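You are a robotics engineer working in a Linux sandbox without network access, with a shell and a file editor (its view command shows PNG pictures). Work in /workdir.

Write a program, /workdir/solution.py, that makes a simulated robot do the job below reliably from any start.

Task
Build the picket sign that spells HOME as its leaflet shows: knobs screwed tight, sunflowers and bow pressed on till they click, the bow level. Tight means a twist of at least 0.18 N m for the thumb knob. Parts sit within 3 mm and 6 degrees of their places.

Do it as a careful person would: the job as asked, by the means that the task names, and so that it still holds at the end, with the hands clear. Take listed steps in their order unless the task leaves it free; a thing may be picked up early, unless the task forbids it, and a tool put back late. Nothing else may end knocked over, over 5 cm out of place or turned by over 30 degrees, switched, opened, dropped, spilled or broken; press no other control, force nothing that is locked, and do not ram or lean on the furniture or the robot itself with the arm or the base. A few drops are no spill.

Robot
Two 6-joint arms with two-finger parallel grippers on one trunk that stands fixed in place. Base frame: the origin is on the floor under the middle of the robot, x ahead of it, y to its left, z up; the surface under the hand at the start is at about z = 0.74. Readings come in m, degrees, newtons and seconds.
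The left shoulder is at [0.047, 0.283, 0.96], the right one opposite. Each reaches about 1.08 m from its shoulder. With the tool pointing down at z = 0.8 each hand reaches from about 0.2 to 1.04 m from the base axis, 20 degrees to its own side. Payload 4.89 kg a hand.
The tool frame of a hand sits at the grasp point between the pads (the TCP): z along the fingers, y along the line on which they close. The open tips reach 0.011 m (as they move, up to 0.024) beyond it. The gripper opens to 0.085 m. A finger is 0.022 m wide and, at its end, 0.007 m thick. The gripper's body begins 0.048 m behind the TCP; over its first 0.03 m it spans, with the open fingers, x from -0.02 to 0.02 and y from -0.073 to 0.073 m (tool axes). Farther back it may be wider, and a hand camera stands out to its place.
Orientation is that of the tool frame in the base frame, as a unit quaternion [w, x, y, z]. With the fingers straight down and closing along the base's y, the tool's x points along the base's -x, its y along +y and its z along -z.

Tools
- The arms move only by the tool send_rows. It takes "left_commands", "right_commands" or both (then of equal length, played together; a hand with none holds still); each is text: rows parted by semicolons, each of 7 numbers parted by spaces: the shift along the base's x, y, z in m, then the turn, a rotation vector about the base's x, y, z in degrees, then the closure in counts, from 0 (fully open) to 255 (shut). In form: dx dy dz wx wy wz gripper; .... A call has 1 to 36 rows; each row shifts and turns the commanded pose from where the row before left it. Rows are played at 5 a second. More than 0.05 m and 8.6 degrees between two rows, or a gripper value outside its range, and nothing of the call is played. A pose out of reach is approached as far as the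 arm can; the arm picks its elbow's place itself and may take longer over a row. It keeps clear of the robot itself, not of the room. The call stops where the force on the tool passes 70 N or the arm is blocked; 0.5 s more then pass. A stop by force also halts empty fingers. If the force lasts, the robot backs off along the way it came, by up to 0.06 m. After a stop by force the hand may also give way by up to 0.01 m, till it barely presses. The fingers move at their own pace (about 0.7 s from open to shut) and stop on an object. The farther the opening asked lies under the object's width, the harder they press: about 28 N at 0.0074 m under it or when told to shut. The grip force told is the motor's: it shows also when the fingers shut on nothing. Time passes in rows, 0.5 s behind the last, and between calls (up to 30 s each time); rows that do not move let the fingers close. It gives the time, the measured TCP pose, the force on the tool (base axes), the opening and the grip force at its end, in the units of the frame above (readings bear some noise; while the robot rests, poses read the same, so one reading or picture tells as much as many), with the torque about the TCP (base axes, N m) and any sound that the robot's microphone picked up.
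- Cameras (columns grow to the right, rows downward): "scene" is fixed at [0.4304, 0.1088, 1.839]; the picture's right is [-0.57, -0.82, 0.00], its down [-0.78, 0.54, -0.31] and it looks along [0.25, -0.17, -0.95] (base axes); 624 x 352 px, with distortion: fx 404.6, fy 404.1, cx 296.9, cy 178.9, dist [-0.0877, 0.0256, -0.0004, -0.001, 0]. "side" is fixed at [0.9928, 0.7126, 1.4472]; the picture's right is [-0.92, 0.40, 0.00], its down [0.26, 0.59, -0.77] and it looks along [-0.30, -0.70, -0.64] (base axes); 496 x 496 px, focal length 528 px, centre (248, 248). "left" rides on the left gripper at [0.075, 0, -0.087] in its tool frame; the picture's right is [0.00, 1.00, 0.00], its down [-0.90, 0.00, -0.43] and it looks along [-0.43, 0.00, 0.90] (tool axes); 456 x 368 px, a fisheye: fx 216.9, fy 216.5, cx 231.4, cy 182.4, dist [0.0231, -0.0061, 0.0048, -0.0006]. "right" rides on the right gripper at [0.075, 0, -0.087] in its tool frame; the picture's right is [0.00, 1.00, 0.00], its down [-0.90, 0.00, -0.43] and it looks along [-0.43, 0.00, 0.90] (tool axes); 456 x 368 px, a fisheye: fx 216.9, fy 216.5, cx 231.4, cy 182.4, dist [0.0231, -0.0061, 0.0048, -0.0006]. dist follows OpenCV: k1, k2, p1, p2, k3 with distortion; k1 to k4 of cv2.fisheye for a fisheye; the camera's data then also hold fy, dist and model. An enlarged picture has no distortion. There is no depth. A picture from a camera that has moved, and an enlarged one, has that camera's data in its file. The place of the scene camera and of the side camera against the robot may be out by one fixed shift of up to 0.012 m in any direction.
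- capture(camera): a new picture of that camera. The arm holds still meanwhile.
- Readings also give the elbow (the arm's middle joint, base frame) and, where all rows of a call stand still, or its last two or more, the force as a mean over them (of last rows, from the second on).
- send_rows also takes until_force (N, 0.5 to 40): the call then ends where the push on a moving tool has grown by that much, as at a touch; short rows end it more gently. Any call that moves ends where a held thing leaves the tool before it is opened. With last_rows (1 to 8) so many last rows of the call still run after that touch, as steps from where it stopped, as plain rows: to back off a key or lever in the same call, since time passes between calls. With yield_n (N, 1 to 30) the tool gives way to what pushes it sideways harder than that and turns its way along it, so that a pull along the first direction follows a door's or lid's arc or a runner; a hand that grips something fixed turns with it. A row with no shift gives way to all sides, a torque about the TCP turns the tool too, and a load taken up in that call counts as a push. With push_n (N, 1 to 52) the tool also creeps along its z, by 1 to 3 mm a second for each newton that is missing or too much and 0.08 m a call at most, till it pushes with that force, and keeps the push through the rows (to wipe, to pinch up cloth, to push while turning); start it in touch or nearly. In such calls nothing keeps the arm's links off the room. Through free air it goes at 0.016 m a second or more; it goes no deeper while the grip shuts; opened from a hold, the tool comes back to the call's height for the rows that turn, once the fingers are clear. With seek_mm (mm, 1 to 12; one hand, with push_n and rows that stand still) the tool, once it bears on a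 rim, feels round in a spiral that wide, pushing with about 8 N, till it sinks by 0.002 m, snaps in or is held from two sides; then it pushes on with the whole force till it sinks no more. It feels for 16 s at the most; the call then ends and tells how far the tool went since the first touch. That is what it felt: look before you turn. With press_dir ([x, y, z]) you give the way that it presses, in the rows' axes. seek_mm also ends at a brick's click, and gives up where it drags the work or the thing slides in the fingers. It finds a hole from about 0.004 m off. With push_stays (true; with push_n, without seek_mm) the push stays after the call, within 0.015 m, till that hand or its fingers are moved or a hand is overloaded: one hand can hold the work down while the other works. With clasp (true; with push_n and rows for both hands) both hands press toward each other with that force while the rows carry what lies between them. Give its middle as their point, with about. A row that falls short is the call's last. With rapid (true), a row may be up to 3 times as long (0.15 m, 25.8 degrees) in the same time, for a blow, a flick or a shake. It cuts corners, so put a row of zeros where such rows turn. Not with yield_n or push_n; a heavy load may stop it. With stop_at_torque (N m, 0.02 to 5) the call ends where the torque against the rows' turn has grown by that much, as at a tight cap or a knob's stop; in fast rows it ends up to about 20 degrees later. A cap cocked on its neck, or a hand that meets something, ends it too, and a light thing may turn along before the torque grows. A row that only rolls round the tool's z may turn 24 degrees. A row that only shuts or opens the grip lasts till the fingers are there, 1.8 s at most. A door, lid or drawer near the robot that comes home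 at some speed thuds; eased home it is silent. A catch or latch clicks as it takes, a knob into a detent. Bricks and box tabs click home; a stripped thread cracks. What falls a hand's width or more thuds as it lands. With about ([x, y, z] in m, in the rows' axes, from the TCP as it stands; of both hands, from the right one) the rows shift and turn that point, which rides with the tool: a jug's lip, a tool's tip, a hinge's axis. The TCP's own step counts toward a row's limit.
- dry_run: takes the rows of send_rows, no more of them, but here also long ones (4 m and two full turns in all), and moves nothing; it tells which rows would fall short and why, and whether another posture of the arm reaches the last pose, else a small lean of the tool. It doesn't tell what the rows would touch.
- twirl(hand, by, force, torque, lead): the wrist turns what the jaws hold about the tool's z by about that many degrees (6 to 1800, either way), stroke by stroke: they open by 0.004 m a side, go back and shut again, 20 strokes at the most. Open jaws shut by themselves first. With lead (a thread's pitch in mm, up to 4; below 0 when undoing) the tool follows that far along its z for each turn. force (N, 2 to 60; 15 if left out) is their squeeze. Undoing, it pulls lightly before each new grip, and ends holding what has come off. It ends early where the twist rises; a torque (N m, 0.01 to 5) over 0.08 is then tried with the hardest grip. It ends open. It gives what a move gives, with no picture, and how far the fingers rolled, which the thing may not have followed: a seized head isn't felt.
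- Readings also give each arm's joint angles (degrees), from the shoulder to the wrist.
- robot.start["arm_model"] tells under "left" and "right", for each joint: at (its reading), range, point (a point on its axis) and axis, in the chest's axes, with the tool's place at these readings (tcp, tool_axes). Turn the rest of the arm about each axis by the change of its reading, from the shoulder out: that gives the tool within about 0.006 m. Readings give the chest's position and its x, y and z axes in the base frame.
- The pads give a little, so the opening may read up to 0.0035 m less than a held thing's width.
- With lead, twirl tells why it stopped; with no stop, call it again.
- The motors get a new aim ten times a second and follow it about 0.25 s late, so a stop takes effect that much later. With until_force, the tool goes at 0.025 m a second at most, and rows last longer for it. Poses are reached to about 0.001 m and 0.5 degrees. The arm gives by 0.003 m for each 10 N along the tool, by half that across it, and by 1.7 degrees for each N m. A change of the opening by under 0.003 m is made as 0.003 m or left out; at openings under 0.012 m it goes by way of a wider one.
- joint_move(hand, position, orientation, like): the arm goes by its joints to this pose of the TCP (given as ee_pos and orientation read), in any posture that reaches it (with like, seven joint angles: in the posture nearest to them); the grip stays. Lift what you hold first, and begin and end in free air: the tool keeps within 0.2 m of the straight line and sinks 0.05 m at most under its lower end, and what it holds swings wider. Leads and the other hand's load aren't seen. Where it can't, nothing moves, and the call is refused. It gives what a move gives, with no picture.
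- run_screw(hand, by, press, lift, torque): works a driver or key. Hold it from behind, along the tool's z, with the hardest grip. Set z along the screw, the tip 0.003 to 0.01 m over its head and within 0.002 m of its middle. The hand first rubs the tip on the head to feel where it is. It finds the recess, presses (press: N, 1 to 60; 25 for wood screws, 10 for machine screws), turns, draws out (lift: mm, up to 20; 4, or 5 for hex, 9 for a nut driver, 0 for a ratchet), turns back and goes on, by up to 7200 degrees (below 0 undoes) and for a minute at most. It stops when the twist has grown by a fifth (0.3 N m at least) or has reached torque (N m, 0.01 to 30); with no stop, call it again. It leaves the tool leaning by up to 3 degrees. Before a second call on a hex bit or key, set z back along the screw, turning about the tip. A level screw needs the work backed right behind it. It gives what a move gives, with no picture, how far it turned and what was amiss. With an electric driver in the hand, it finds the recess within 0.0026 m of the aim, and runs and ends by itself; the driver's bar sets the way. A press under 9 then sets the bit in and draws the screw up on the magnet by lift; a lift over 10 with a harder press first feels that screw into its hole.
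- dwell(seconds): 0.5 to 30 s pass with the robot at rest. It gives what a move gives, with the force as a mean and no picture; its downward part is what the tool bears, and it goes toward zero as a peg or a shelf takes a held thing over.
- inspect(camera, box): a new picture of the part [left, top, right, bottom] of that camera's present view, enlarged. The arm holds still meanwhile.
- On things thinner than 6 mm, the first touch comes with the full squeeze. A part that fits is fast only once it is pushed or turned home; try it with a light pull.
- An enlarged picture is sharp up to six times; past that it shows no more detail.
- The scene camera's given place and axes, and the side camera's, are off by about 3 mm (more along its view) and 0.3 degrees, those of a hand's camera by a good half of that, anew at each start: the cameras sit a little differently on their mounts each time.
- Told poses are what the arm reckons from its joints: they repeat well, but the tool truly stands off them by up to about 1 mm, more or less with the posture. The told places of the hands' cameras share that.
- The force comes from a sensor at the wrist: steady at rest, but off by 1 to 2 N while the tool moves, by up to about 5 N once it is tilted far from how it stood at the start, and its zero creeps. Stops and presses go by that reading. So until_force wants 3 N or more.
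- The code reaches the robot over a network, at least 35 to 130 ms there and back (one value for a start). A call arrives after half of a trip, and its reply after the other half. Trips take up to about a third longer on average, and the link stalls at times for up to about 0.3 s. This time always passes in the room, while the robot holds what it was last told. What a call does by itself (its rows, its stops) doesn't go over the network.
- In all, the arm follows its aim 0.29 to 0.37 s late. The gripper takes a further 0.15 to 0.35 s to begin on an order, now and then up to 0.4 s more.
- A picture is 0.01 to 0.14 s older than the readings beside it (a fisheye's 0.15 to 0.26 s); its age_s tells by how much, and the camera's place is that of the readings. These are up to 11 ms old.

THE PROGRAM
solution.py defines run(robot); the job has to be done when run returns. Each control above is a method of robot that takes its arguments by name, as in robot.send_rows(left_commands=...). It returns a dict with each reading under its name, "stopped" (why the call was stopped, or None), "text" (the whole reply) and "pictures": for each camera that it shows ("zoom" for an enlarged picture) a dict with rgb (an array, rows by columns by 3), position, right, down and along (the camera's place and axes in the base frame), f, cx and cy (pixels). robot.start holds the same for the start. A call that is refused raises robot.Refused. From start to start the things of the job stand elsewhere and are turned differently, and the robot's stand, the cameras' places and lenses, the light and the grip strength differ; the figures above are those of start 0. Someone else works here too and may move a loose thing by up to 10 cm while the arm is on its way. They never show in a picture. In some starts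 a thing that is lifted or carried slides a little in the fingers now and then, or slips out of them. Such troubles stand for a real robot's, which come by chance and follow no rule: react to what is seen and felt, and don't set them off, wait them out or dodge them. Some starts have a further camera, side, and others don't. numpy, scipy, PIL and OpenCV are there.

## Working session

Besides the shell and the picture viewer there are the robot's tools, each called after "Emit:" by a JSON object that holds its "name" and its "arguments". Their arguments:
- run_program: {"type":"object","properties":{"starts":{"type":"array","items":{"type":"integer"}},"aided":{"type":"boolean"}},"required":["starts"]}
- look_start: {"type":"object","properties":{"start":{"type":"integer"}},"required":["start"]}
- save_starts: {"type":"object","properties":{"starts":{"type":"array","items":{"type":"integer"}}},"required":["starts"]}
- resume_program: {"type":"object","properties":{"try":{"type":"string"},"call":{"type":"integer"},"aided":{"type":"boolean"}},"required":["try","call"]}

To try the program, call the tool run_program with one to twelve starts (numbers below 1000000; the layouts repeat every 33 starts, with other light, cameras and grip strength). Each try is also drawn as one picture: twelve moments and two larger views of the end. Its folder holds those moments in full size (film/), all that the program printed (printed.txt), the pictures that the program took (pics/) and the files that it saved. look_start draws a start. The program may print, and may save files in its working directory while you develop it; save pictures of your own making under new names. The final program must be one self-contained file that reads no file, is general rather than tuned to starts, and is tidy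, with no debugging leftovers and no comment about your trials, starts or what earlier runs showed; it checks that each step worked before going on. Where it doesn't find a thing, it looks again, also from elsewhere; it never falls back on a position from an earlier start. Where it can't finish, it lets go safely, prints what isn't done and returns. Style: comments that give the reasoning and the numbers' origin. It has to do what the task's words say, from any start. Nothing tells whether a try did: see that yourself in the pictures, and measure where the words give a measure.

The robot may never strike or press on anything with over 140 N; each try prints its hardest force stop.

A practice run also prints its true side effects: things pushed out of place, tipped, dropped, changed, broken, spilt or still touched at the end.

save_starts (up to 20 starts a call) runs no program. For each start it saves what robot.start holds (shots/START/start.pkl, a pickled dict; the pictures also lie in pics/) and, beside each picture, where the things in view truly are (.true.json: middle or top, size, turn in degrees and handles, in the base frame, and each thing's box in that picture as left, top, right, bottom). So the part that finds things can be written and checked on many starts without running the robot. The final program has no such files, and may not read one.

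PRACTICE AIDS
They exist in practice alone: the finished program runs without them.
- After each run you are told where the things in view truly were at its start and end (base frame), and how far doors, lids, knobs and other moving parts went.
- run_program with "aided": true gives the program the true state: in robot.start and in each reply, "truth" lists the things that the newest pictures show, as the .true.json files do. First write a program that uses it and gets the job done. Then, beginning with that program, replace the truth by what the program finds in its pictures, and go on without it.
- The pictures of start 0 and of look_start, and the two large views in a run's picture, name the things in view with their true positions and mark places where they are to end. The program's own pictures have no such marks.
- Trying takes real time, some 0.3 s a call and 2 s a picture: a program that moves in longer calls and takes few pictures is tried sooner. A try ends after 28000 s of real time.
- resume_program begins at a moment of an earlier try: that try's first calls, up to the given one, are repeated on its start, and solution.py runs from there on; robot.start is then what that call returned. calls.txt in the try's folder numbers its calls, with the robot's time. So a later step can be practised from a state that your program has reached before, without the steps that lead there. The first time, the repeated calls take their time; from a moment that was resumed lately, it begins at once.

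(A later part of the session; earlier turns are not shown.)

```bash
cd /workdir; cat src/40_survey.py
```

```text
# ---------------------------------------------------------------- finding things by colour

TABLE_Z = 0.74  # the told height of the surface
BOARD_Z = TABLE_Z + 0.009  # the kit lies on a 9 mm board
FACE_Z = BOARD_Z + 0.014  # the back's face; most parts have their top within 3 mm of this height


def chroma(rgb):
    """Logarithms of red and of blue over green; the 6 keeps noise in the dark from having a hue."""
    logs = np.log(rgb + 6)
    return logs[..., 0] - logs[..., 1], logs[..., 2] - logs[..., 1]


def board_tint(view):
    """The board's chroma in a camera; all colours are judged against it, which undoes the cast.

    It is the tan that lies right below the camera: farther out the floor has nearly the same.
    """
    steps = np.linspace(-0.15, 0.15, 60)
    pixels = view.project(grid(view.eye[0] + steps, view.eye[1] + 2 * steps, BOARD_Z))
    rgb = view.colours(pixels, 1)[view.inside(pixels)]
    red, blue = chroma(rgb)
    tan = (red > 0.05) & (red < 0.35) & (blue < -0.15) & (blue > -0.55) & (rgb[:, 1] > 70)
    lean = red + 0.57 * blue  # higher on the darker wood of the back and the rails
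    tan &= lean < np.percentile(lean[tan], 20) + 0.05
    return np.median(red[tan]), np.median(blue[tan])


def paint(view, tint, dimmest):
    """Per pixel: red, blue and brightness against the board's; and the board's brightness."""
    rgb = cv2.GaussianBlur(view.rgb, (0, 0), 0.8)
    red, blue = chroma(rgb)
    red, blue, light = red - tint[0], blue - tint[1], rgb.mean(2)
    glaring = rgb.min(2) > 232  # clipped to a hueless white, which only paint and paper reach
    red[glaring], blue[glaring] = -0.15, 0.22
    board = (np.hypot(red, blue) < 0.07) & (light > 50)
    table = (np.hypot(red + 0.27, blue - 0.36) < 0.09) & (light > 60)
    levels = np.r_[light[board], light[table] / 1.2]
    level = max(dimmest, np.median(levels) if len(levels) > 500 else 140)
    return np.dstack([red, blue, light / level]), level


def colour_classes(colour):
    """Masks by colour. Against the board (0, 0, 1) the table is about (-0.27, 0.36, 1.2), paper and
    white paint (-0.15, 0.2, 1.5), green paint (-0.29, 0.1, 1.1), the back and rails (0.1, 0.06,
    0.7), black parts (-0.16, 0.3, 0.2 to 0.8 with their sheen) and petals (0.2, -0.7, 0.9)."""
    red, blue, light = np.moveaxis(colour, -1, 0)
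    bluish = (blue - red > 0.535) & (blue > 0.25)
    greenish = (red < -0.17) & (blue + 1.3 * red <= -0.08) & ((blue > -0.03) | (red < -0.26))
    grey = (blue > 0.1) & (red < -0.05) & ~bluish & ~greenish
    return {
        'table': bluish & (light > 0.5),
        'board': (np.hypot(red, blue) < 0.09) & (light > 0.6),
        'white': grey & (light > 0.95),
        'paper': grey & (light > 0.95) & (blue - red < 0.48),
        'green': greenish & (light > 0.5),
        'leaf': greenish & (blue < 0.1) & (red < -0.33),
        'brown': (red + 0.57 * blue > 0.06) & (red > 0.025) & (blue < 0.2) & (light < 1.25),
        'black': (grey & (light < 0.85)) | ((light < 0.5) & (blue > 0.08) & (red < 0.05)),
        'yellow': (blue < -0.2) & (red > -0.2),  # in sunlight the petals' red clips
        'red': (red > 0.12) & (blue > 0.12) & (red + blue > 0.36),
    }


class Plan:
    """A top view of a patch of the table, pieced together from pictures and sorted by colour.

    With a room, sight lines that meet the leaflet or pass the table's edge are left out.
    """

    def __init__(self, views, low, high, cell, height=FACE_Z, room=None):
        self.low, self.cell, self.height = np.asarray(low, float), cell, height
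        xs, ys = (np.arange(a, b, cell) for a, b in zip(low, high))
        points = grid(xs, ys, height)
        self.colour = colour = np.zeros(points.shape, np.float32)
        best = np.full(points.shape[:2], 0.45)  # cosine of the flattest sight line still used
        for view in views:
            pixels = view.project(points)
            rays = view.eye - points
            steep = rays[..., 2] / np.linalg.norm(rays, axis=2)
            ground = points - rays * (height - TABLE_Z) / rays[..., 2:]
            coarse = ground[::3, ::3]
            hiding = view.gripper + view.load + (room.leaflet if room else [])
            hidden = view.blocked(coarse.reshape(-1, 3), hiding, 1, 3 * MM)
            hidden = np.kron(hidden.reshape(coarse.shape[:2]), np.ones((3, 3), bool))
            use = view.inside(pixels) & ~hidden[:len(xs), :len(ys)] & (steep > best)
            if room:
                use &= within(room.table, ground, 0.003)
            if view.fisheye is not None:  # the lens's rim is dark
                use &= np.linalg.norm(pixels - view.centre, axis=2) < 0.97 * view.focal[0]
            colour[use] = cv2.remap(view.paint, pixels.astype(np.float32), None,
                                    cv2.INTER_LINEAR)[use]
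            best[use] = steep[use]
        self.seen = best > 0.45
        self.masks = {name: mask & self.seen for name, mask in colour_classes(colour).items()}
        self.open = self.seen.copy()

    def cells(self, points):
        """OpenCV drawing coordinates of world points."""
        cells = (np.asarray(points)[:, :2] - self.low) / self.cell
        return np.round(cells[:, ::-1]).astype(np.int32)

    def world(self, cells):
        return np.asarray(cells, float).reshape(-1, 2)[:, ::-1] * self.cell + self.low

    def area(self, points, grow=0.0):
        """The mask of the points' convex hull, grown (or shrunk) by so many metres."""
        mask = np.zeros(self.seen.shape, np.uint8)
        hull = cv2.convexHull(self.cells(points))
        cv2.fillConvexPoly(mask, hull, 1)
        cv2.polylines(mask, [hull], True, int(grow >= 0), max(1, int(2 * abs(grow) / self.cell)))
        return mask > 0

    def explain(self, parts, eye):
        """Take known parts' own colours out of the masks, so that what lies on them still shows.
        Later parts cover earlier ones."""
        covered = np.zeros(self.seen.shape, bool)
        for part in parts[::-1]:
            rays = part.corners - eye
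            corners = eye + rays * (self.height - eye[2]) / rays[:, 2:]
            for name in FOOTPRINTS[part.kind][0]:
                self.masks[name] &= covered | ~self.area(corners, 0.003)
            covered |= self.area(corners, -0.005)

    def patches(self, mask, least, thinnest):
        """Outlines of a mask's patches of at least that area, largest first, less thin threads."""
        brush = np.ones((int(thinnest / self.cell) | 1,) * 2)
        mask = cv2.morphologyEx(mask.astype(np.uint8), cv2.MORPH_OPEN, brush)
        loops = cv2.findContours(mask, cv2.RETR_EXTERNAL, cv2.CHAIN_APPROX_SIMPLE)[0]
        return [self.world(loop) for loop in sorted(loops, key=cv2.contourArea, reverse=True)
                if cv2.contourArea(loop) * self.cell ** 2 > least]

    def stencil(self, corners, turn, half):
        """An outline (mm), turned and filled, in a square of 2 half + 1 cells."""
        body = np.zeros((2 * half + 1,) * 2, np.uint8)
        spots = (outline(corners, 0) @ rot_z(turn).T)[:, 1::-1] / self.cell + half
        return cv2.fillPoly(body, [np.round(spots * 8).astype(np.int32)], 1, shift=3)

    def match_at(self, score, turn):
        row, column = np.unravel_index(score.argmax(), score.shape)
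        place = np.r_[self.world([column, row])[0], self.height]
        return score[row, column], place, np.broadcast_to(turn, score.shape)[row, column]

    def faces(self):
        """Matches of the plaques' faces: (score, place, heading, name).

        The score is the correlation of a letter with the brightness, or of the garland with the
        lack of red. A level plaque reaches over 0.8, the sign's own pattern 0.6.
        """
        light, leafy = np.minimum(self.colour[..., 2], 1.2), -self.colour[..., 0]
        faces = [(letter, corners, light) for letter, corners in LETTERS.items()]
        half, matches = round(0.024 / self.cell), []
        for (name, corners, image), turn in itertools.product(
                faces + [('wreath', GARLAND_FACE, leafy)], range(0, 360, 10)):
            body = self.stencil(corners, turn, half).astype(np.float32)
            score = np.pad(cv2.matchTemplate(image, body, cv2.TM_CCOEFF_NORMED), half) * self.open
            if score.max() > 0.68:
                matches.append(self.match_at(score, turn) + (name,))
        return matches

    def search(self, footprint, count):
        """The best matches of a footprint: (score, place, heading), best first.

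        The score is how much of the footprint has its colours, less how much of a 7 mm band round
        it has them too. Each match is struck out, so nothing is found twice.
        """
        colours, outlines, turns, least = footprint
        mask = (np.any([self.masks[name] for name in colours], 0) & self.open).astype(np.float32)
        shape = outline(outlines[0], 0)
        half = int((np.linalg.norm(shape, axis=1).max() + 0.012) / self.cell)
        score, turn_of = np.zeros(mask.shape), np.zeros(mask.shape)
        for corners, turn in itertools.product(outlines, turns):
            body = self.stencil(corners, turn, half)
            distance = cv2.distanceTransform(1 - body, cv2.DIST_L2, 3) * self.cell
            band = (distance > 0.002) & (distance < 0.009)
            response = cv2.filter2D(mask, -1, body / body.sum() - band / band.sum(),
                                    borderType=cv2.BORDER_CONSTANT)
            turn_of[response > score] = turn
            score = np.maximum(score, response)
        matches = []
        while len(matches) < count and score.max() > least:
            matches.append(self.match_at(score, turn_of))
            _, place, turn = matches[-1]
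            taken = carry(frame(place, rot_z(turn)), shape)
            self.open &= ~self.area(taken, 0.004)
            score[self.area(taken, 0.4 * np.ptp(shape, axis=0)[:2].min())] = 0
        return matches


class Volume:
    """The space round a part, in cells that the pictures vote on: from 1 where they show the
    part's colours to -1 where they don't. A colour that a known part explains counts for little."""

    CELL = 0.004
    PLACES = np.array([29, 29, 17])  # for the part's middle: 56 mm to each side and 64 mm up

    def __init__(self, views, part, known):
        self.model, colours = part.model, FOOTPRINTS[part.kind][0][:2]
        self.pad = np.ceil(np.minimum(part.model.radius, [1, 1, 0.044]) / self.CELL).astype(int)
        self.low = np.r_[part.middle[:2] - 0.056, BOARD_Z] - self.pad * self.CELL
        shape = self.PLACES + 2 * self.pad
        points = self.low + np.indices(shape).reshape(3, -1).T * self.CELL
        twins = [other.bodies[0] for other in known if FOOTPRINTS[other.kind][0][0] == colours[0]]
        votes = np.zeros(len(points))
        for view in views:
            classes, pixels = colour_classes(view.paint), view.project(points)
            seen = view.inside(pixels) & ~view.blocked(points, view.gripper)
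            columns, rows = np.round(pixels * seen[:, None]).astype(int).T
            own = np.any([classes[name] for name in colours], 0)[rows, columns]
            votes += seen * np.where(own, 1 - 0.8 * view.blocked(points, twins, 9), -1) / len(views)
        votes[views[0].blocked(points, [other.bodies[0] for other in known])] = -0.3
        votes[points[:, 2] < TABLE_Z] = -1
        self.votes = gaussian_filter(votes.reshape(shape), 0.7)

    def score(self, pose):
        cells = np.round((carry(pose, self.model.inner) - self.low) / self.CELL).astype(int)
        return self.votes[tuple(np.clip(cells, 0, np.array(self.votes.shape) - 1).T)].mean()

    def best_place(self, axes):
        """The pose with these axes in which the part gathers the most votes."""
        cells = np.round((self.model.inner[:150] - self.model.middle) @ axes.T / self.CELL)
        total = sum(self.votes[tuple(map(slice, cell, cell + self.PLACES))]
                    for cell in np.clip(cells.astype(int), -self.pad, self.pad) + self.pad)
        middle = self.low + (np.unravel_index(total.argmax(), total.shape) + self.pad) * self.CELL
        return frame(middle, axes) @ frame(-self.model.middle)


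def disc(radius):
    return ring(radius, 0)[:, :2] / MM


# kind: colour classes, footprints in mm, turns to try and the least score. A sunflower on its side
# shows little more than its green stalk; it scores over 0.5, the brass hanger under 0.4.
FOOTPRINTS = {
    'back': (['brown'], [oblong(-85, 85, -145, 145)], range(-90, 90, 5), 0.45),
    'rail': (['brown'], [RAIL_OUTLINE], range(-90, 90, 4), 0.45),
    'white picket': (['white'], [PICKET_OUTLINE], range(0, 360, 5), 0.5),
    'green picket': (['green', 'leaf'], [PICKET_OUTLINE], range(0, 360, 5), 0.5),
    'plaque': (['black', 'leaf', 'white', 'green'], [PLATE_OUTLINE], range(0, 180, 10), 0.5),
    'sunflower': (['yellow', 'leaf'], [disc(17), disc(9)], [0], 0.4),
    'bow': (['red'], [oblong(-7, 7, -23, 23)], range(0, 180, 10), 0.22),
    'knob': (['black'], [disc(14)], [0], 0.28),
}
SIGN_COLOURS = ['brown', 'white', 'green', 'black', 'leaf', 'yellow', 'red']
# The large kinds are searched first, since their holes and shadows could pass for small parts.
KIT = {'back': 1, 'rail': 2, 'white picket': 2, 'green picket': 2, 'plaque': 4, 'sunflower': 4,
       'bow': 1, 'knob': 4}
TOPS = {'back': 0, 'rail': 6, 'white picket': 6, 'green picket': 6, 'plaque': 14, 'sunflower': 14,
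        'bow': 14, 'knob': 14}  # how far (mm) a kind's origin usually lies under the plan
REACHED = (0.2, -0.95), (1.35, 0.95)  # corners of the region that the two hands can look at


def rectangle_round(points):
    return cv2.boxPoints(cv2.minAreaRect(np.asarray(points, np.float32))).astype(float)


def within(polygon, points, margin=0.0):
    """Which points lie inside a convex polygon by at least the margin, seen from above."""
    sides = ConvexHull(polygon).equations
    return (np.asarray(points)[..., :2] @ sides[:, :2].T + sides[:, 2]).max(-1) < -margin


class Room:
    """The fixed things, from a plan at the table's height: table, board, leaflet and walls."""

    def __init__(self, views):
        self.plan = plan = Plan(views, *REACHED, 0.003, TABLE_Z)
        self.table, self.board, self.leaflet = None, None, []
        blue = plan.patches(plan.masks['table'], 0.003, 0.03)
        if not blue:
            return
        self.blue = np.vstack(blue)
        self.table = rectangle_round(self.blue)
        top = plan.area(self.table, -0.004)
        wooden = (plan.masks['board'] | plan.masks['brown']) & top
        for wood in plan.patches(wooden, 0.05, 0.015)[:1]:
            # Seen from over its middle, the board's top reaches out by 3 mm in this plan.
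            self.board = rectangle_round(wood)
            self.board -= 0.003 * np.sign(self.board - self.board.mean(0))
            top[:plan.cells(self.board + 0.009)[:, 1].max()] = False
            for sheet in plan.patches(plan.masks['paper'] & top, 0.015, 0)[:1]:
                self.leaflet = self.wedge_over(sheet)

    @staticmethod
    def wedge_over(sheet):
        """The leaflet is an A-frame behind the board; its foot is the near side of the paper."""
        hull = cv2.approxPolyDP(cv2.convexHull(sheet.astype(np.float32)), 0.008, True)[:, 0]
        sides = [(a, b - a) for a, b in zip(hull, np.roll(hull, -1, 0))
                 if a[1] - b[1] > max(0.1, 2 * abs(a[0] - b[0]))]  # those that face the robot
        if not sides:
            return []
        corner, side = max(sides, key=lambda side: np.linalg.norm(side[1]))
        axes = rot_z(np.degrees(np.arctan2(side[0], -side[1])))
        # Seams between the pictures bend that side, so its ends are taken from a 20 mm strip.
        behind, along = ((sheet - corner) @ axes[:2, :2]).T
        right, left = np.percentile(along[behind < 0.02], (0, 100))
        foot = frame(np.r_[corner, TABLE_Z] + axes[:, 1] * (left + right) / 2, axes)
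        # It is an A3 sheet leaning back by 30 degrees; an unseen strip may be on either side.
        half = 210 + abs((left - right) / MM - 420) / 2
        return [(Solid(np.vstack([outline(oblong(0, 300, -half, half), 0),
                                  outline(oblong(130, 170, -half, half), 265)])), foot)]

    def slab(self):
        return prism(self.board / MM, TABLE_Z / MM - 9, BOARD_Z / MM)

    def over_ground(self, points):
        """The least distance of the points from the table and the board; below 0 inside them."""
        return min(points[:, 2].min() - TABLE_Z, self.slab.gap(points).min())

    def heights_near(self, point):
        """What a small thing at this place may stand on: table, board or, at its rim, either."""
        return [height for height, there in ((TABLE_Z, not within(self.board, point, 0.012)),
                                             (BOARD_Z, within(self.board, point, -0.008))) if there]

    def bound(self, sense):
        """How far an arm's links may go to one side: to the table's edge, unless floor shows
        beyond it, as a wall may stand right there."""
        if self.table is None:
            return 0.0
        edge = (self.blue[:, 1] * sense).max() - 0.003
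        strip = self.plan.area([(x, (edge + y) * sense) for x in (0.4, 1.0) for y in (0.05, 0.15)])
        seen = np.count_nonzero(strip & self.plan.seen)
        floor = np.count_nonzero(strip & (self.plan.masks['board'] | self.plan.masks['brown']))
        return edge + (0.1 if floor > max(0.5 * seen, 200) else 0.0)
```

```bash
cd /workdir; cat src/60_scene.py
```

```text
# ---------------------------------------------------------------- what lies where

WIDE = (12, 9, 6, 4, 3, 2, 2, 1.4, 1, 1)  # search widths (mm) from a rough guess
CLOSE = (3, 2, 1.4, 1, 1)  # and from a good one
FINE = (1.4, 1, 0.7, 0.5, 0.5)  # and in a close-up
FLAT = (15, 15, 6, 0.2, 0.2, 20)  # spreads of a part that lies flat
FREE = (15, 15, 15, 25, 25, 20)  # of one that leans on something
UPRIGHT = (8, 8, 1, 0.2, 0.2, 20)  # of a small one whose height is known
LEANING = (5, 5, 5, 15, 15, 15)  # of a small one whose lean is roughly known
STILL = (0.1,) * 6  # and of one whose pose is only to be tested

# Leans from which the search for a large part's pose starts, its spreads, and by how much it must
# fit better than the pose before. A rail's roll shows faintly: a false one gains up to 0.1.
LEANS = [([(10, 0, 0), (0, 10, 0)], FREE, 0.05)]
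RAIL_LEANS = [([(10, 0, 0)], FREE[:4] + (0.5, 20), 0.05), ([(0, 25, 0)], FREE[:4] + (3, 20), 0.15)]
# Turns from which the search for a small part's pose starts; knobs and sunflowers rest at about 50.
ROUND_TUMBLES = [rot(rot_z(turn)[0] * lean)
                 for lean, step in ((20, 90), (50, 45), (90, 45), (165, 90))
                 for turn in range(0, 360, step)]
BOW_TUMBLES = [rot([pitch, 0, 0]) @ rot([0, roll, 0])
               for pitch in (-15, 0, 15) for roll in range(-135, 181, 45)]


class Unfinished(Exception):
    """The job can't go on; the text says why."""


def coverage(view, part, others=()):
    """The share of the part's place in a picture that has the part's colours."""
    points = carry(part.pose, part.model.inner)
    pixels = view.project(points)
    seen = view.inside(pixels) & ~view.blocked(points, view.gripper + list(others))
    if np.count_nonzero(seen) < 20:
        return 0.0
    columns, rows = np.round(pixels[seen]).astype(int).T
    classes = colour_classes(view.paint[rows, columns])
    return float(np.any([classes[name] for name in FOOTPRINTS[part.kind][0]], 0).mean())


def bore_evidence(views, pose):
    """From -1 to 1: whether a hole shows under a small part, in the pictures that face its foot.

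    A hole has under a fifth of its rim's brightness; the bow's tartan keeps over half in green.
    """
    foot, votes = pose @ frame(axes=rot([180, 0, 0])), []
    for view in views:
        if angle(foot[:3, 2], view.eye - foot[:3, 3]) < 70:
            fit = fit_pose(BORE, foot, [view], (1.4, 1, 0.7), (1, 1) + STILL[2:])
            rings = carry(fit.pose, [ring(1.6, 0), ring(4.4, 0)])
            hole, rim = np.median(view.colours(view.project(rings))[..., 1], axis=1)
            note('        bore %.2f %.2f' % (fit.share, hole / rim), level=2)  #DEV
            votes += [1 if fit.share > 0.6 and hole < 0.45 * rim else -1] if fit.count else []
    return np.mean(votes) if votes else 0.0


def face_colours(views, pose, height, half=24):
    """A plaque's face as the pictures show it, at a millimetre a cell."""
    steps = np.arange(-half, half + 1)
    points = carry(pose, grid(steps, steps, height) * MM)
    return np.mean([cv2.remap(view.paint, view.project(points).astype(np.float32), None,
                              cv2.INTER_LINEAR) for view in views], 0)


def read_plaque(views, pose):
    """Which plaque this is and which way is up: the name and the pose turned to match."""
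    if np.mean(colour_classes(face_colours(views, pose, 14, 22))['black']) > 0.9:  # its back
        return 'plaque', pose @ frame(14 * MM * UP, rot([180, 0, 0]))
    turns = [pose @ frame(axes=rot_z(turn)) for turn in (0, 90, 180, 270)]
    leafy = colour_classes(face_colours(views, pose, 22))
    if np.mean(leafy['leaf'] | leafy['green']) > 0.25:
        # The post is bare wood, the only thing on the wreath that is redder than the board's shade.
        spot = frame((POST_X * MM, 0, 0))
        redness = [face_colours(views, turned @ spot, POST_SHOULDER, 4)[..., 0].mean()
                   for turned in turns]
        note('      wreath', np.array(redness))  #DEV
        return 'wreath', turns[int(np.argmax(redness))]
    scores = {}
    for letter, corners in LETTERS.items():
        stencil = np.zeros((43, 43), np.float32)
        cv2.fillPoly(stencil, [np.round((np.array(corners)[:, ::-1] + 21) * 2).astype(np.int32)], 1,
                     shift=1)
        for index, turned in enumerate(turns):
            face = face_colours(views, turned, 16)[..., 2]
            scores[letter, index] = cv2.matchTemplate(face, stencil, cv2.TM_CCOEFF_NORMED).max()
    letter, index = max(scores, key=scores.get)
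    note('      letters', {l: round(float(max(v for k, v in scores.items() if k[0] == l)), 2) for l in LETTERS})  #DEV
    return (letter, turns[index]) if scores[letter, index] > 0.5 else ('plaque', pose)


class Scene:
    """The robot's picture of the table, and the looking and travelling that keep it true."""

    def __init__(self, robot):
        self.robot = robot
        self.arms = [Arm(robot, 'left'), Arm(robot, 'right')]
        self.room, self.back = None, None
        self.loose, self.mounted = [], []
        self.beds = []  # the kind and the pose of each part as it was first seen

    def others(self, part=None):
        """The bodies of everything but this part."""
        parts = [self.back] + self.loose + self.mounted
        return [body for other in parts if other is not part for body in other.bodies]

    # ---- getting about

    @staticmethod
    def berth(arm):
        """Where an arm waits: drawn back, and as far to its side as the room allows."""
        return arm.nearest(frame([0.42, 0.52 * arm.sense, 1.02], DOWN))

    def park(self, arm):
        if np.linalg.norm((arm.pose - self.berth(arm))[:3, 3]) > 0.02:
            self.go(arm, self.berth(arm))

    @staticmethod
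    def extent(arm, pose):
        """Points on the hand and on what it holds, with the tool at a pose."""
        held = [carry(pose @ arm.load.hold, arm.load.part.model.corners)] if arm.load else []
        return np.vstack([hand_at(pose, arm.opening)] + held)

    def off_leaflet(self, arm, pose):
        return clearance(self.extent(arm, pose), self.room.leaflet if self.room else [])

    def standoff(self, arm, pose, margin=0.02):
        """A pose to look from: this one, drawn back till it is in reach and off the leaflet."""
        pose = arm.nearest(pose)
        for _ in range(40):
            if self.off_leaflet(arm, pose) > margin:
                break
            pose = arm.nearest(shifted(pose, -0.01 * self.room.leaflet[0][1][:3, 0]))
        return pose

    def go(self, arm, goal):
        """Up, across and down; round the leaflet's front if it is near.

        A part is carried low and slowly, 25 mm over the tallest thing, so that a fall does little.
        """
        held = arm.load and arm.load.part
        tops = [part.corners[:, 2].max() for part in self.loose + self.mounted if part is not held]
        tallest = max([FACE_Z + PEG_TOP * MM] + tops)
        hanging = max(pose[2, 3] - self.extent(arm, pose)[:, 2].min()
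                      for pose in arm.path(arm.pose, goal, 1)[::3] + [goal])
        height = tallest + hanging + (0.025 if held else 0.04)
        start, end = (arm.nearest(shifted(pose, UP * max(0, height - pose[2, 3])))
                      for pose in (arm.pose, goal))
        route = [start, end]
        if min(self.off_leaflet(arm, pose) for pose in arm.path(start, end, 0.02)) < 0.012:
            foot = self.room.leaflet[0][1]
            # 0.13 m in front of the foot, the hand and its camera can spin freely.
            route[1:1] = [arm.nearest(shifted(pose, -foot[:3, 0] * max(
                0, carry(inverse(foot), pose[:3, 3])[0] + 0.13))) for pose in (start, end)]
        stopped = arm.move(*route, goal, step=0.03 if arm.load else 0.045)
        if LEFT_THE_TOOL in stopped:  # late news of a part that is already known to be gone
            self.go(arm, goal)
        elif stopped:
            raise Unfinished(f'the {arm.side} arm met something on its way')

    def other(self, arm):
        return self.arms[arm is self.arms[0]]

    def travel(self, arm, goal):
        """Bring one arm to a pose, with the other one out of its way."""
        self.park(self.other(arm))
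        self.go(arm, goal)

    def arm_for(self, part):
        return self.arms[int(part.middle[1] < self.back.pose[1, 3])]

    # ---- finding the parts

    def sweep(self, x, spin):
        """Whole pictures from along the table, each arm taking its half."""
        views = []
        for arm in self.arms:
            own = []
            for out in np.array([0.08, 0.27, 0.46]) * arm.sense - 0.04:
                self.travel(arm, arm.nearest(frame([x, out, 1.03], rot_z(spin * arm.sense) @ DOWN)))
                own.append(arm.picture())
                if self.room is None:
                    arm.bound = max(arm.bound, Room(own).bound(arm.sense))
            views += own
        return views

    def survey(self):
        """Find the fixed things and all parts that aren't mounted yet."""
        views = []
        for attempt in range(3):
            # First from over the middle; then from the near edge, where the floor is no backdrop.
            near = self.room.table[:, 0].min() if self.room else 0.45
            views += self.sweep(*[(0.72, 90), (near + 0.05, 0), (near + 0.2, 0)][attempt])
            if self.room is None:
                room = Room(views)
                if room.board is None or (not room.leaflet and attempt < 2):
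                    continue
                self.room = room
                for arm in self.arms:
                    arm.bound = room.bound(arm.sense)
            missing = self.take_stock(views)
            if not missing:
                return
        if self.back is None:
            raise Unfinished("the sign's back wasn't found")
        # What isn't on the table may have fallen onto the sign.
        for arm, kind in itertools.product(self.arms, missing):
            part = Part(kind, shifted(self.back.pose, [0, 0.07 * arm.sense, 0]))
            if (sum(other.kind == kind for other in self.loose + self.mounted) < KIT[kind]
                    and self.refind(part, self.overlook(arm, part))):
                self.loose.append(part)

    def take_stock(self, views):
        """List the loose parts; returns the kinds of which some are missing."""
        plan = Plan(views, self.room.table.min(0), self.room.table.max(0), 0.002, room=self.room)
        known = self.mounted + [self.back] if self.back else []
        for part in known:
            plan.open &= ~plan.area(part.surround(0.004))
        self.loose, missing = [], []
        for kind, count in KIT.items():
            count -= sum(part.kind == kind for part in known)
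            matches = plan.search(FOOTPRINTS[kind], count) if count else []
            if len(matches) < count:
                missing.append(kind)
            note('  stock', kind, [(round(float(s), 2), (p[:2] * 1000).round().tolist(), float(h)) for s, p, h in matches])  #DEV
            for _, place, turn in matches:
                part = Part(kind, frame(place - UP * TOPS[kind] * MM, rot_z(turn)))
                if kind == 'back':
                    self.back = part
                else:
                    self.loose.append(part)
        return missing

    # ---- keeping track of the sign

    def calibrate(self, arm):
        """Fit the camera's mount and the back's pose to views from all round the back."""
        for _ in range(3):
            views = []
            bearing = arm.posture(frame(self.back.middle, DOWN)).bearing
            for spin, pitch in ((0, 0), (75, 0), (150, 0), (0, 20), (-75, 0), (-150, 0)):
                axes = rot_z(spin + bearing) @ rot([0, pitch, 0]) @ DOWN
                pose = frame(self.back.middle - 0.13 * axes[:, 2], axes)
                self.travel(arm, self.standoff(arm, pose))
                views.append(arm.picture(self.back.surround(0.01)))
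            pose = fit_pose(BACK, self.back.pose, views, WIDE[:5], FLAT).pose
            mount, pose = fit_mount(BACK, pose, views, FACE_Z)
            shares = [fit_pose(BACK, pose, [view], (1,), STILL).share for view in views]
            note('calibrated', arm.side, mount[:3, 3] * 1000, rotvec(mount[:3, :3]), show(pose), np.array(shares))  #DEV
            if min(shares) > 0.4 * max(shares) > 0.12:  # it lay still for all of them
                break
            self.find_sign(arm)
        else:
            raise Unfinished("the sign's back couldn't be measured")
        # The brass hanger marks the sign's top: it is yellower than the board on the other side.
        ends = alike(pose, BARE_PLAQUE)
        blues = [np.mean([view.paint[tuple(np.round(pixel[::-1]).astype(int))][1] for view in views
                          for pixel in view.project(carry(end, HANGER)) if view.inside(pixel)])
                 for end in ends]
        note('    hanger', np.array(blues))  #DEV
        arm.mount, self.back.pose = mount, ends[int(np.argmin(blues))]

    def move_sign(self, pose):
        self.back.pose = frame(np.r_[pose[:2, 3], FACE_Z], rot_z(heading(pose)))
        for part in self.mounted:
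            part.pose = self.back.pose @ part.seat

    def fit_sign(self, views, guess):
        self.move_sign(guess)
        riders = [(part.model, part.pose, self.others(part))
                  for part in self.mounted if part.model in (PICKET, RAIL)]
        return fit_pose(BACK, guess, views, (3, 2, 2, 1.4, 1.4), (3, 3, 0.1, 0.02, 0.02, 1.5),
                        self.others(self.back), riders=riders)

    def search_sign(self, views, near):
        """The best fit round some poses. A wide search would take a shadow's edge for the back's,
        so several narrow ones are made."""
        steps = itertools.product((-5, 0, 5), (-5, 0, 5), (-2.5, 0, 2.5))
        fit = max((self.fit_sign(views, pose @ frame((x * MM, y * MM, 0), rot_z(turn)))
                   for (x, y, turn), pose in itertools.product(steps, near)),
                  key=lambda fit: fit.share)
        note('    sign search', (fit.pose - near[0])[:3, 3] * 1000, 'turn %.2f' % (heading(fit.pose) - heading(near[0])), 'share %.2f' % fit.share, fit.count)  #DEV
        return fit

    def follow_sign(self, views):
        """Keep track of the sign, which slides a little as it is worked on; False if it is gone."""
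        before = self.back.pose
        fit = self.fit_sign(views, before)
        note('    sign', [v.number for v in views], (fit.pose - before)[:3, 3] * 1000, 'turn %.2f' % (heading(fit.pose) - heading(before)), 'share %.2f' % fit.share, fit.count)  #DEV
        if fit.share < 0.38:
            fit = self.search_sign(views, [before])
        self.move_sign(fit.pose if fit.share > 0.3 else before)
        return fit.share > 0.3

    def find_sign(self, arm):
        """Search for the sign from three sides, as someone may have moved it by up to 0.1 m."""
        views, before = [], self.back.pose
        for offset in ([0, 0.12, 0.22], [0.1, 0, 0.22], [0, -0.12, 0.22]):
            self.travel(arm, self.standoff(arm, frame(before[:3, 3] + offset, DOWN)))
            views.append(arm.picture())
        plan = Plan(views, before[:2, 3] - 0.28, before[:2, 3] + 0.28, 0.002, room=self.room)
        for part in self.loose:
            if not (arm.load and arm.load.part is part):
                plan.open &= ~plan.area(part.corners, 0.003)
        corners = np.vstack([part.corners for part in [self.back] + self.mounted])
        corners = carry(inverse(before), corners)[:, :2] / MM
        footprint = (SIGN_COLOURS, [corners[ConvexHull(corners).vertices]],
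                     heading(before) + np.arange(-90, 90, 2), 0.3)
        found = [frame(place, rot_z(turn)) for _, place, turn in plan.search(footprint, 1)]
        note('    FIND SIGN', [show(pose) for pose in found])  #DEV
        fit = self.search_sign(views, found + [before])
        self.move_sign(fit.pose if fit.share > 0.2 else before)
        if fit.share <= 0.2:
            raise Unfinished("the sign isn't to be seen")

    # ---- measuring a loose part

    def overlook(self, arm, part, spin=0):
        """A whole picture from over a part, with the fingers spread out of the way."""
        arm.aim_jaws(FULL_OPENING)
        self.travel(arm, self.standoff(arm, frame(part.middle + 0.16 * UP, rot_z(spin) @ DOWN)))
        return arm.picture()

    def refind(self, part, view):
        """Search a wide picture for a part, which someone may have moved by up to 0.1 m."""
        half = 0.115 + part.model.radius
        patch = [view], part.middle[:2] - half, part.middle[:2] + half, 0.0015
        sign = [self.back] + self.mounted
        known = [other for other in sign + self.loose if other is not part]
        plan = Plan(*patch, FACE_Z, self.room)
        plan.explain(known, view.eye)
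        matches = [match + (part.kind,) for match in plan.search(FOOTPRINTS[part.kind], 1)]
        if part.kind == 'plaque':  # on the sign its black plate is lost among the shadows
            plan = Plan(*patch, FACE_Z + 0.03, self.room)
            plan.open &= plan.area(np.vstack([other.corners for other in sign]))
            for other in known:
                if other.kind == 'plaque':
                    plan.open &= ~plan.area(other.corners, -0.008)
            matches += plan.faces()
        note('    refind', [(round(float(s), 2), ((p - part.middle)[:2] * 1000).round().tolist(), float(h), n) for s, p, h, n in sorted(matches, key=lambda m: -m[0])[:2]])  #DEV
        if matches:
            _, place, turn, part.name = max(matches, key=lambda match: match[0])
            place += (place - view.eye) * (FACE_Z - place[2]) / (place - view.eye)[2]
            part.pose = frame(place - UP * TOPS[part.kind] * MM, rot_z(turn))
        return bool(matches)

    def locate(self, part, arm, spin=0):
        """Measure a loose part from three sides; gives the pictures, or None if it is gone."""
        wide, before = self.overlook(arm, part, spin), (part.name, part.pose)
        found = self.refind(part, wide)  # a large part on its edge doesn't show its footprint
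        if not found and part.kind in TUMBLING:
            return None
        views, height = [wide], max(0.1, part.model.radius)
        margin = 0.05 if not found else 0.025 if self.on_sign(part) else 0.012
        for offset in ([-0.04, 0.06 * arm.sense, height], [0.04, -0.06 * arm.sense, height]):
            pose = frame(part.middle + rot_z(spin) @ offset, rot_z(spin) @ DOWN)
            self.travel(arm, self.standoff(arm, pose))
            views.append(arm.picture(part.surround(margin)))
        if part.kind in TUMBLING:
            part.pose = self.tumbled_pose(part, views).pose
        else:
            self.measure_large(part, views, found, *before)
        there = all(self.shows(view, part) for view in views[1:])
        note('  located', part.name, show(part.pose), 'share %.2f' % fit_pose(part.model, part.pose, views, (1,), STILL, self.others(part)).share, 'views', views[0].number, '' if there else 'NOT THERE')  #DEV
        return views if there else None

    def measure_large(self, part, views, found, former_name, former_pose):
        """Set the pose of a picket, a rail or a plaque, and a plaque's name."""
        fits = [self.best_pose(part, views, self.first_guesses(part, views[0]))] if found else []
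        if found and part.kind == 'plaque':
            part.name, part.pose = read_plaque(views[1:], fits[0].pose)
            fits = [self.best_pose(part, views, [part.pose])]
        if not found or self.judge(part)(fits[0]) < 0.5:
            name, part.name = part.name, former_name
            fits = [max(self.rate_on_edge(part, views, fits, former_pose), key=lambda x: x[0])[1]]
        part.pose = fits[0].pose

    def on_sign(self, part):
        return within(carry(self.back.pose, PANEL.corners)[:, :2], part.corners).any()

    def first_guesses(self, part, view):
        """Poses that fit the colour match, which knows neither the height nor a plaque's way up."""
        ray = (view.eye - part.middle) / (view.eye - part.middle)[2]
        heights = (0, 0.014, 0.028, 0.042) if self.on_sign(part) else (0,)
        turns = (0, 90) if part.kind == 'plaque' else (0,)
        return [shifted(part.pose, ray * height) @ frame(axes=rot_z(turn))
                for height in heights for turn in turns]

    def shows(self, view, part):
        """Whether the part's colours and edges are where it is believed to be."""
        others = self.others(part)
        covered = coverage(view, part, others)
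        share = fit_pose(part.model, part.pose, [view], (1.4,), STILL, others).share
        note('      shows', view.number, 'covered %.2f share %.2f' % (covered, share))  #DEV
        return covered > 0.15 and share > 0.22

    def judge(self, part):
        """A function that rates fits of this part. A pose inside something else hides its own
        outline, so few points make a poor fit, and so does sinking in."""
        model, others = part.model, self.others(part)

        def merit(fit):
            corners = carry(fit.pose, model.corners)
            sunk = -min(self.room.over_ground(corners), clearance(corners, others) + 2 * MM) / MM
            return fit.share * min(1.0, fit.count / 120) - 0.03 * max(0.0, sunk - 1.5)

        return merit

    def best_pose(self, part, views, guesses):
        """The part's pose: flat, unless a leaning one fits clearly better."""
        model, others, merit = part.model, self.others(part), self.judge(part)
        middle = frame(model.middle)

        def flat_from(guess, reaches):
            up = np.copysign(UP, guess[2, 2])
            level = frame(guess[:3, 3], rot(swing(guess[:3, 2], up)) @ guess[:3, :3])
            return fit_pose(model, level, views, reaches, FLAT, others)

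        best = max((flat_from(guess, WIDE) for guess in guesses), key=merit)
        for leans, spread, lead in RAIL_LEANS if part.kind == 'rail' else LEANS:
            starts = [best.pose @ middle @ frame(axes=rot(sense * np.array(lean))) @ inverse(middle)
                      for lean in leans for sense in (1, -1)]
            free = max((fit_pose(model, start, views, WIDE, spread, others)
                        for start in guesses + starts), key=merit)
            best = max(best, flat_from(free.pose, WIDE[3:]), key=merit)
            note('      flat %.2f' % merit(best), show(best.pose), 'free %.2f' % merit(free), show(free.pose))  #DEV
            if tilt(free.pose) > 1.5 and merit(free) > merit(best) + lead:
                best = free
        return best

    def resting_poses(self, part, view, turns):
        """Poses that fit a small part's colour match, turned so and resting on what is below."""
        model, ray = part.model, (view.eye - part.middle) / (view.eye - part.middle)[2]
        grounds = self.room.heights_near(part.middle)
        if self.on_sign(part):
            grounds += [FACE_Z + layers * PLANK * MM for layers in range(5)]
        for ground, turn in itertools.product(grounds, turns):
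            axes = part.pose[:3, :3] @ turn
            rise = ground - ((model.corners - model.middle) @ axes[2]).min() - part.middle[2]
            yield frame(part.middle + ray * rise, axes) @ frame(-model.middle)

    def tumbled_pose(self, part, views):
        """The pose of a small part, which may lie any way up.

        Its shadow is as large as itself, so the searches are narrow ones, from many starts.
        """
        model, others, merit = part.model, self.others(part), self.judge(part)

        def best_from(shifts):
            def starts(turns):
                return [shifted(pose, shift) for shift in shifts
                        for pose in self.resting_poses(part, views[0], turns)]

            upright = max((fit_pose(model, pose, views, WIDE[2:], UPRIGHT, others)
                           for pose in starts([np.eye(3)])), key=merit)
            fits = [fit_pose(model, pose, views, (6, 4, 3, 2, 2), LEANING, others)
                    for pose in starts(ROUND_TUMBLES if model.period == ROUND else BOW_TUMBLES)]
            # Upside down, a knob or the bow has much the same outline: only the hole tells.
            over = frame(model.middle, rot([0, 180, 0])) @ frame(-model.middle)
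            poses = [fit.pose for fit in sorted(fits, key=merit)[-4:]]
            fits = [upright] + [fit_pose(model, pose, views, CLOSE, LEANING, others)
                                for pose in poses + [poses[-1] @ over, upright.pose @ over]]
            note('      poses', ['%.2f@%.0f' % (merit(f) + 0.2 * bore_evidence(views[1:], f.pose) + 0.05 * (f is upright), tilt(f.pose)) for f in fits])  #DEV
            return max(fits, key=lambda fit: merit(fit) + 0.05 * (fit is upright)
                       + 0.2 * bore_evidence(views[1:], fit.pose))

        best = best_from([np.zeros(3)])
        if merit(best) < 0.66:  # the colour match may have been centred on one end of the part
            best = best_from([np.zeros(3), *ring(9, 0, count=6)])
        return best
```

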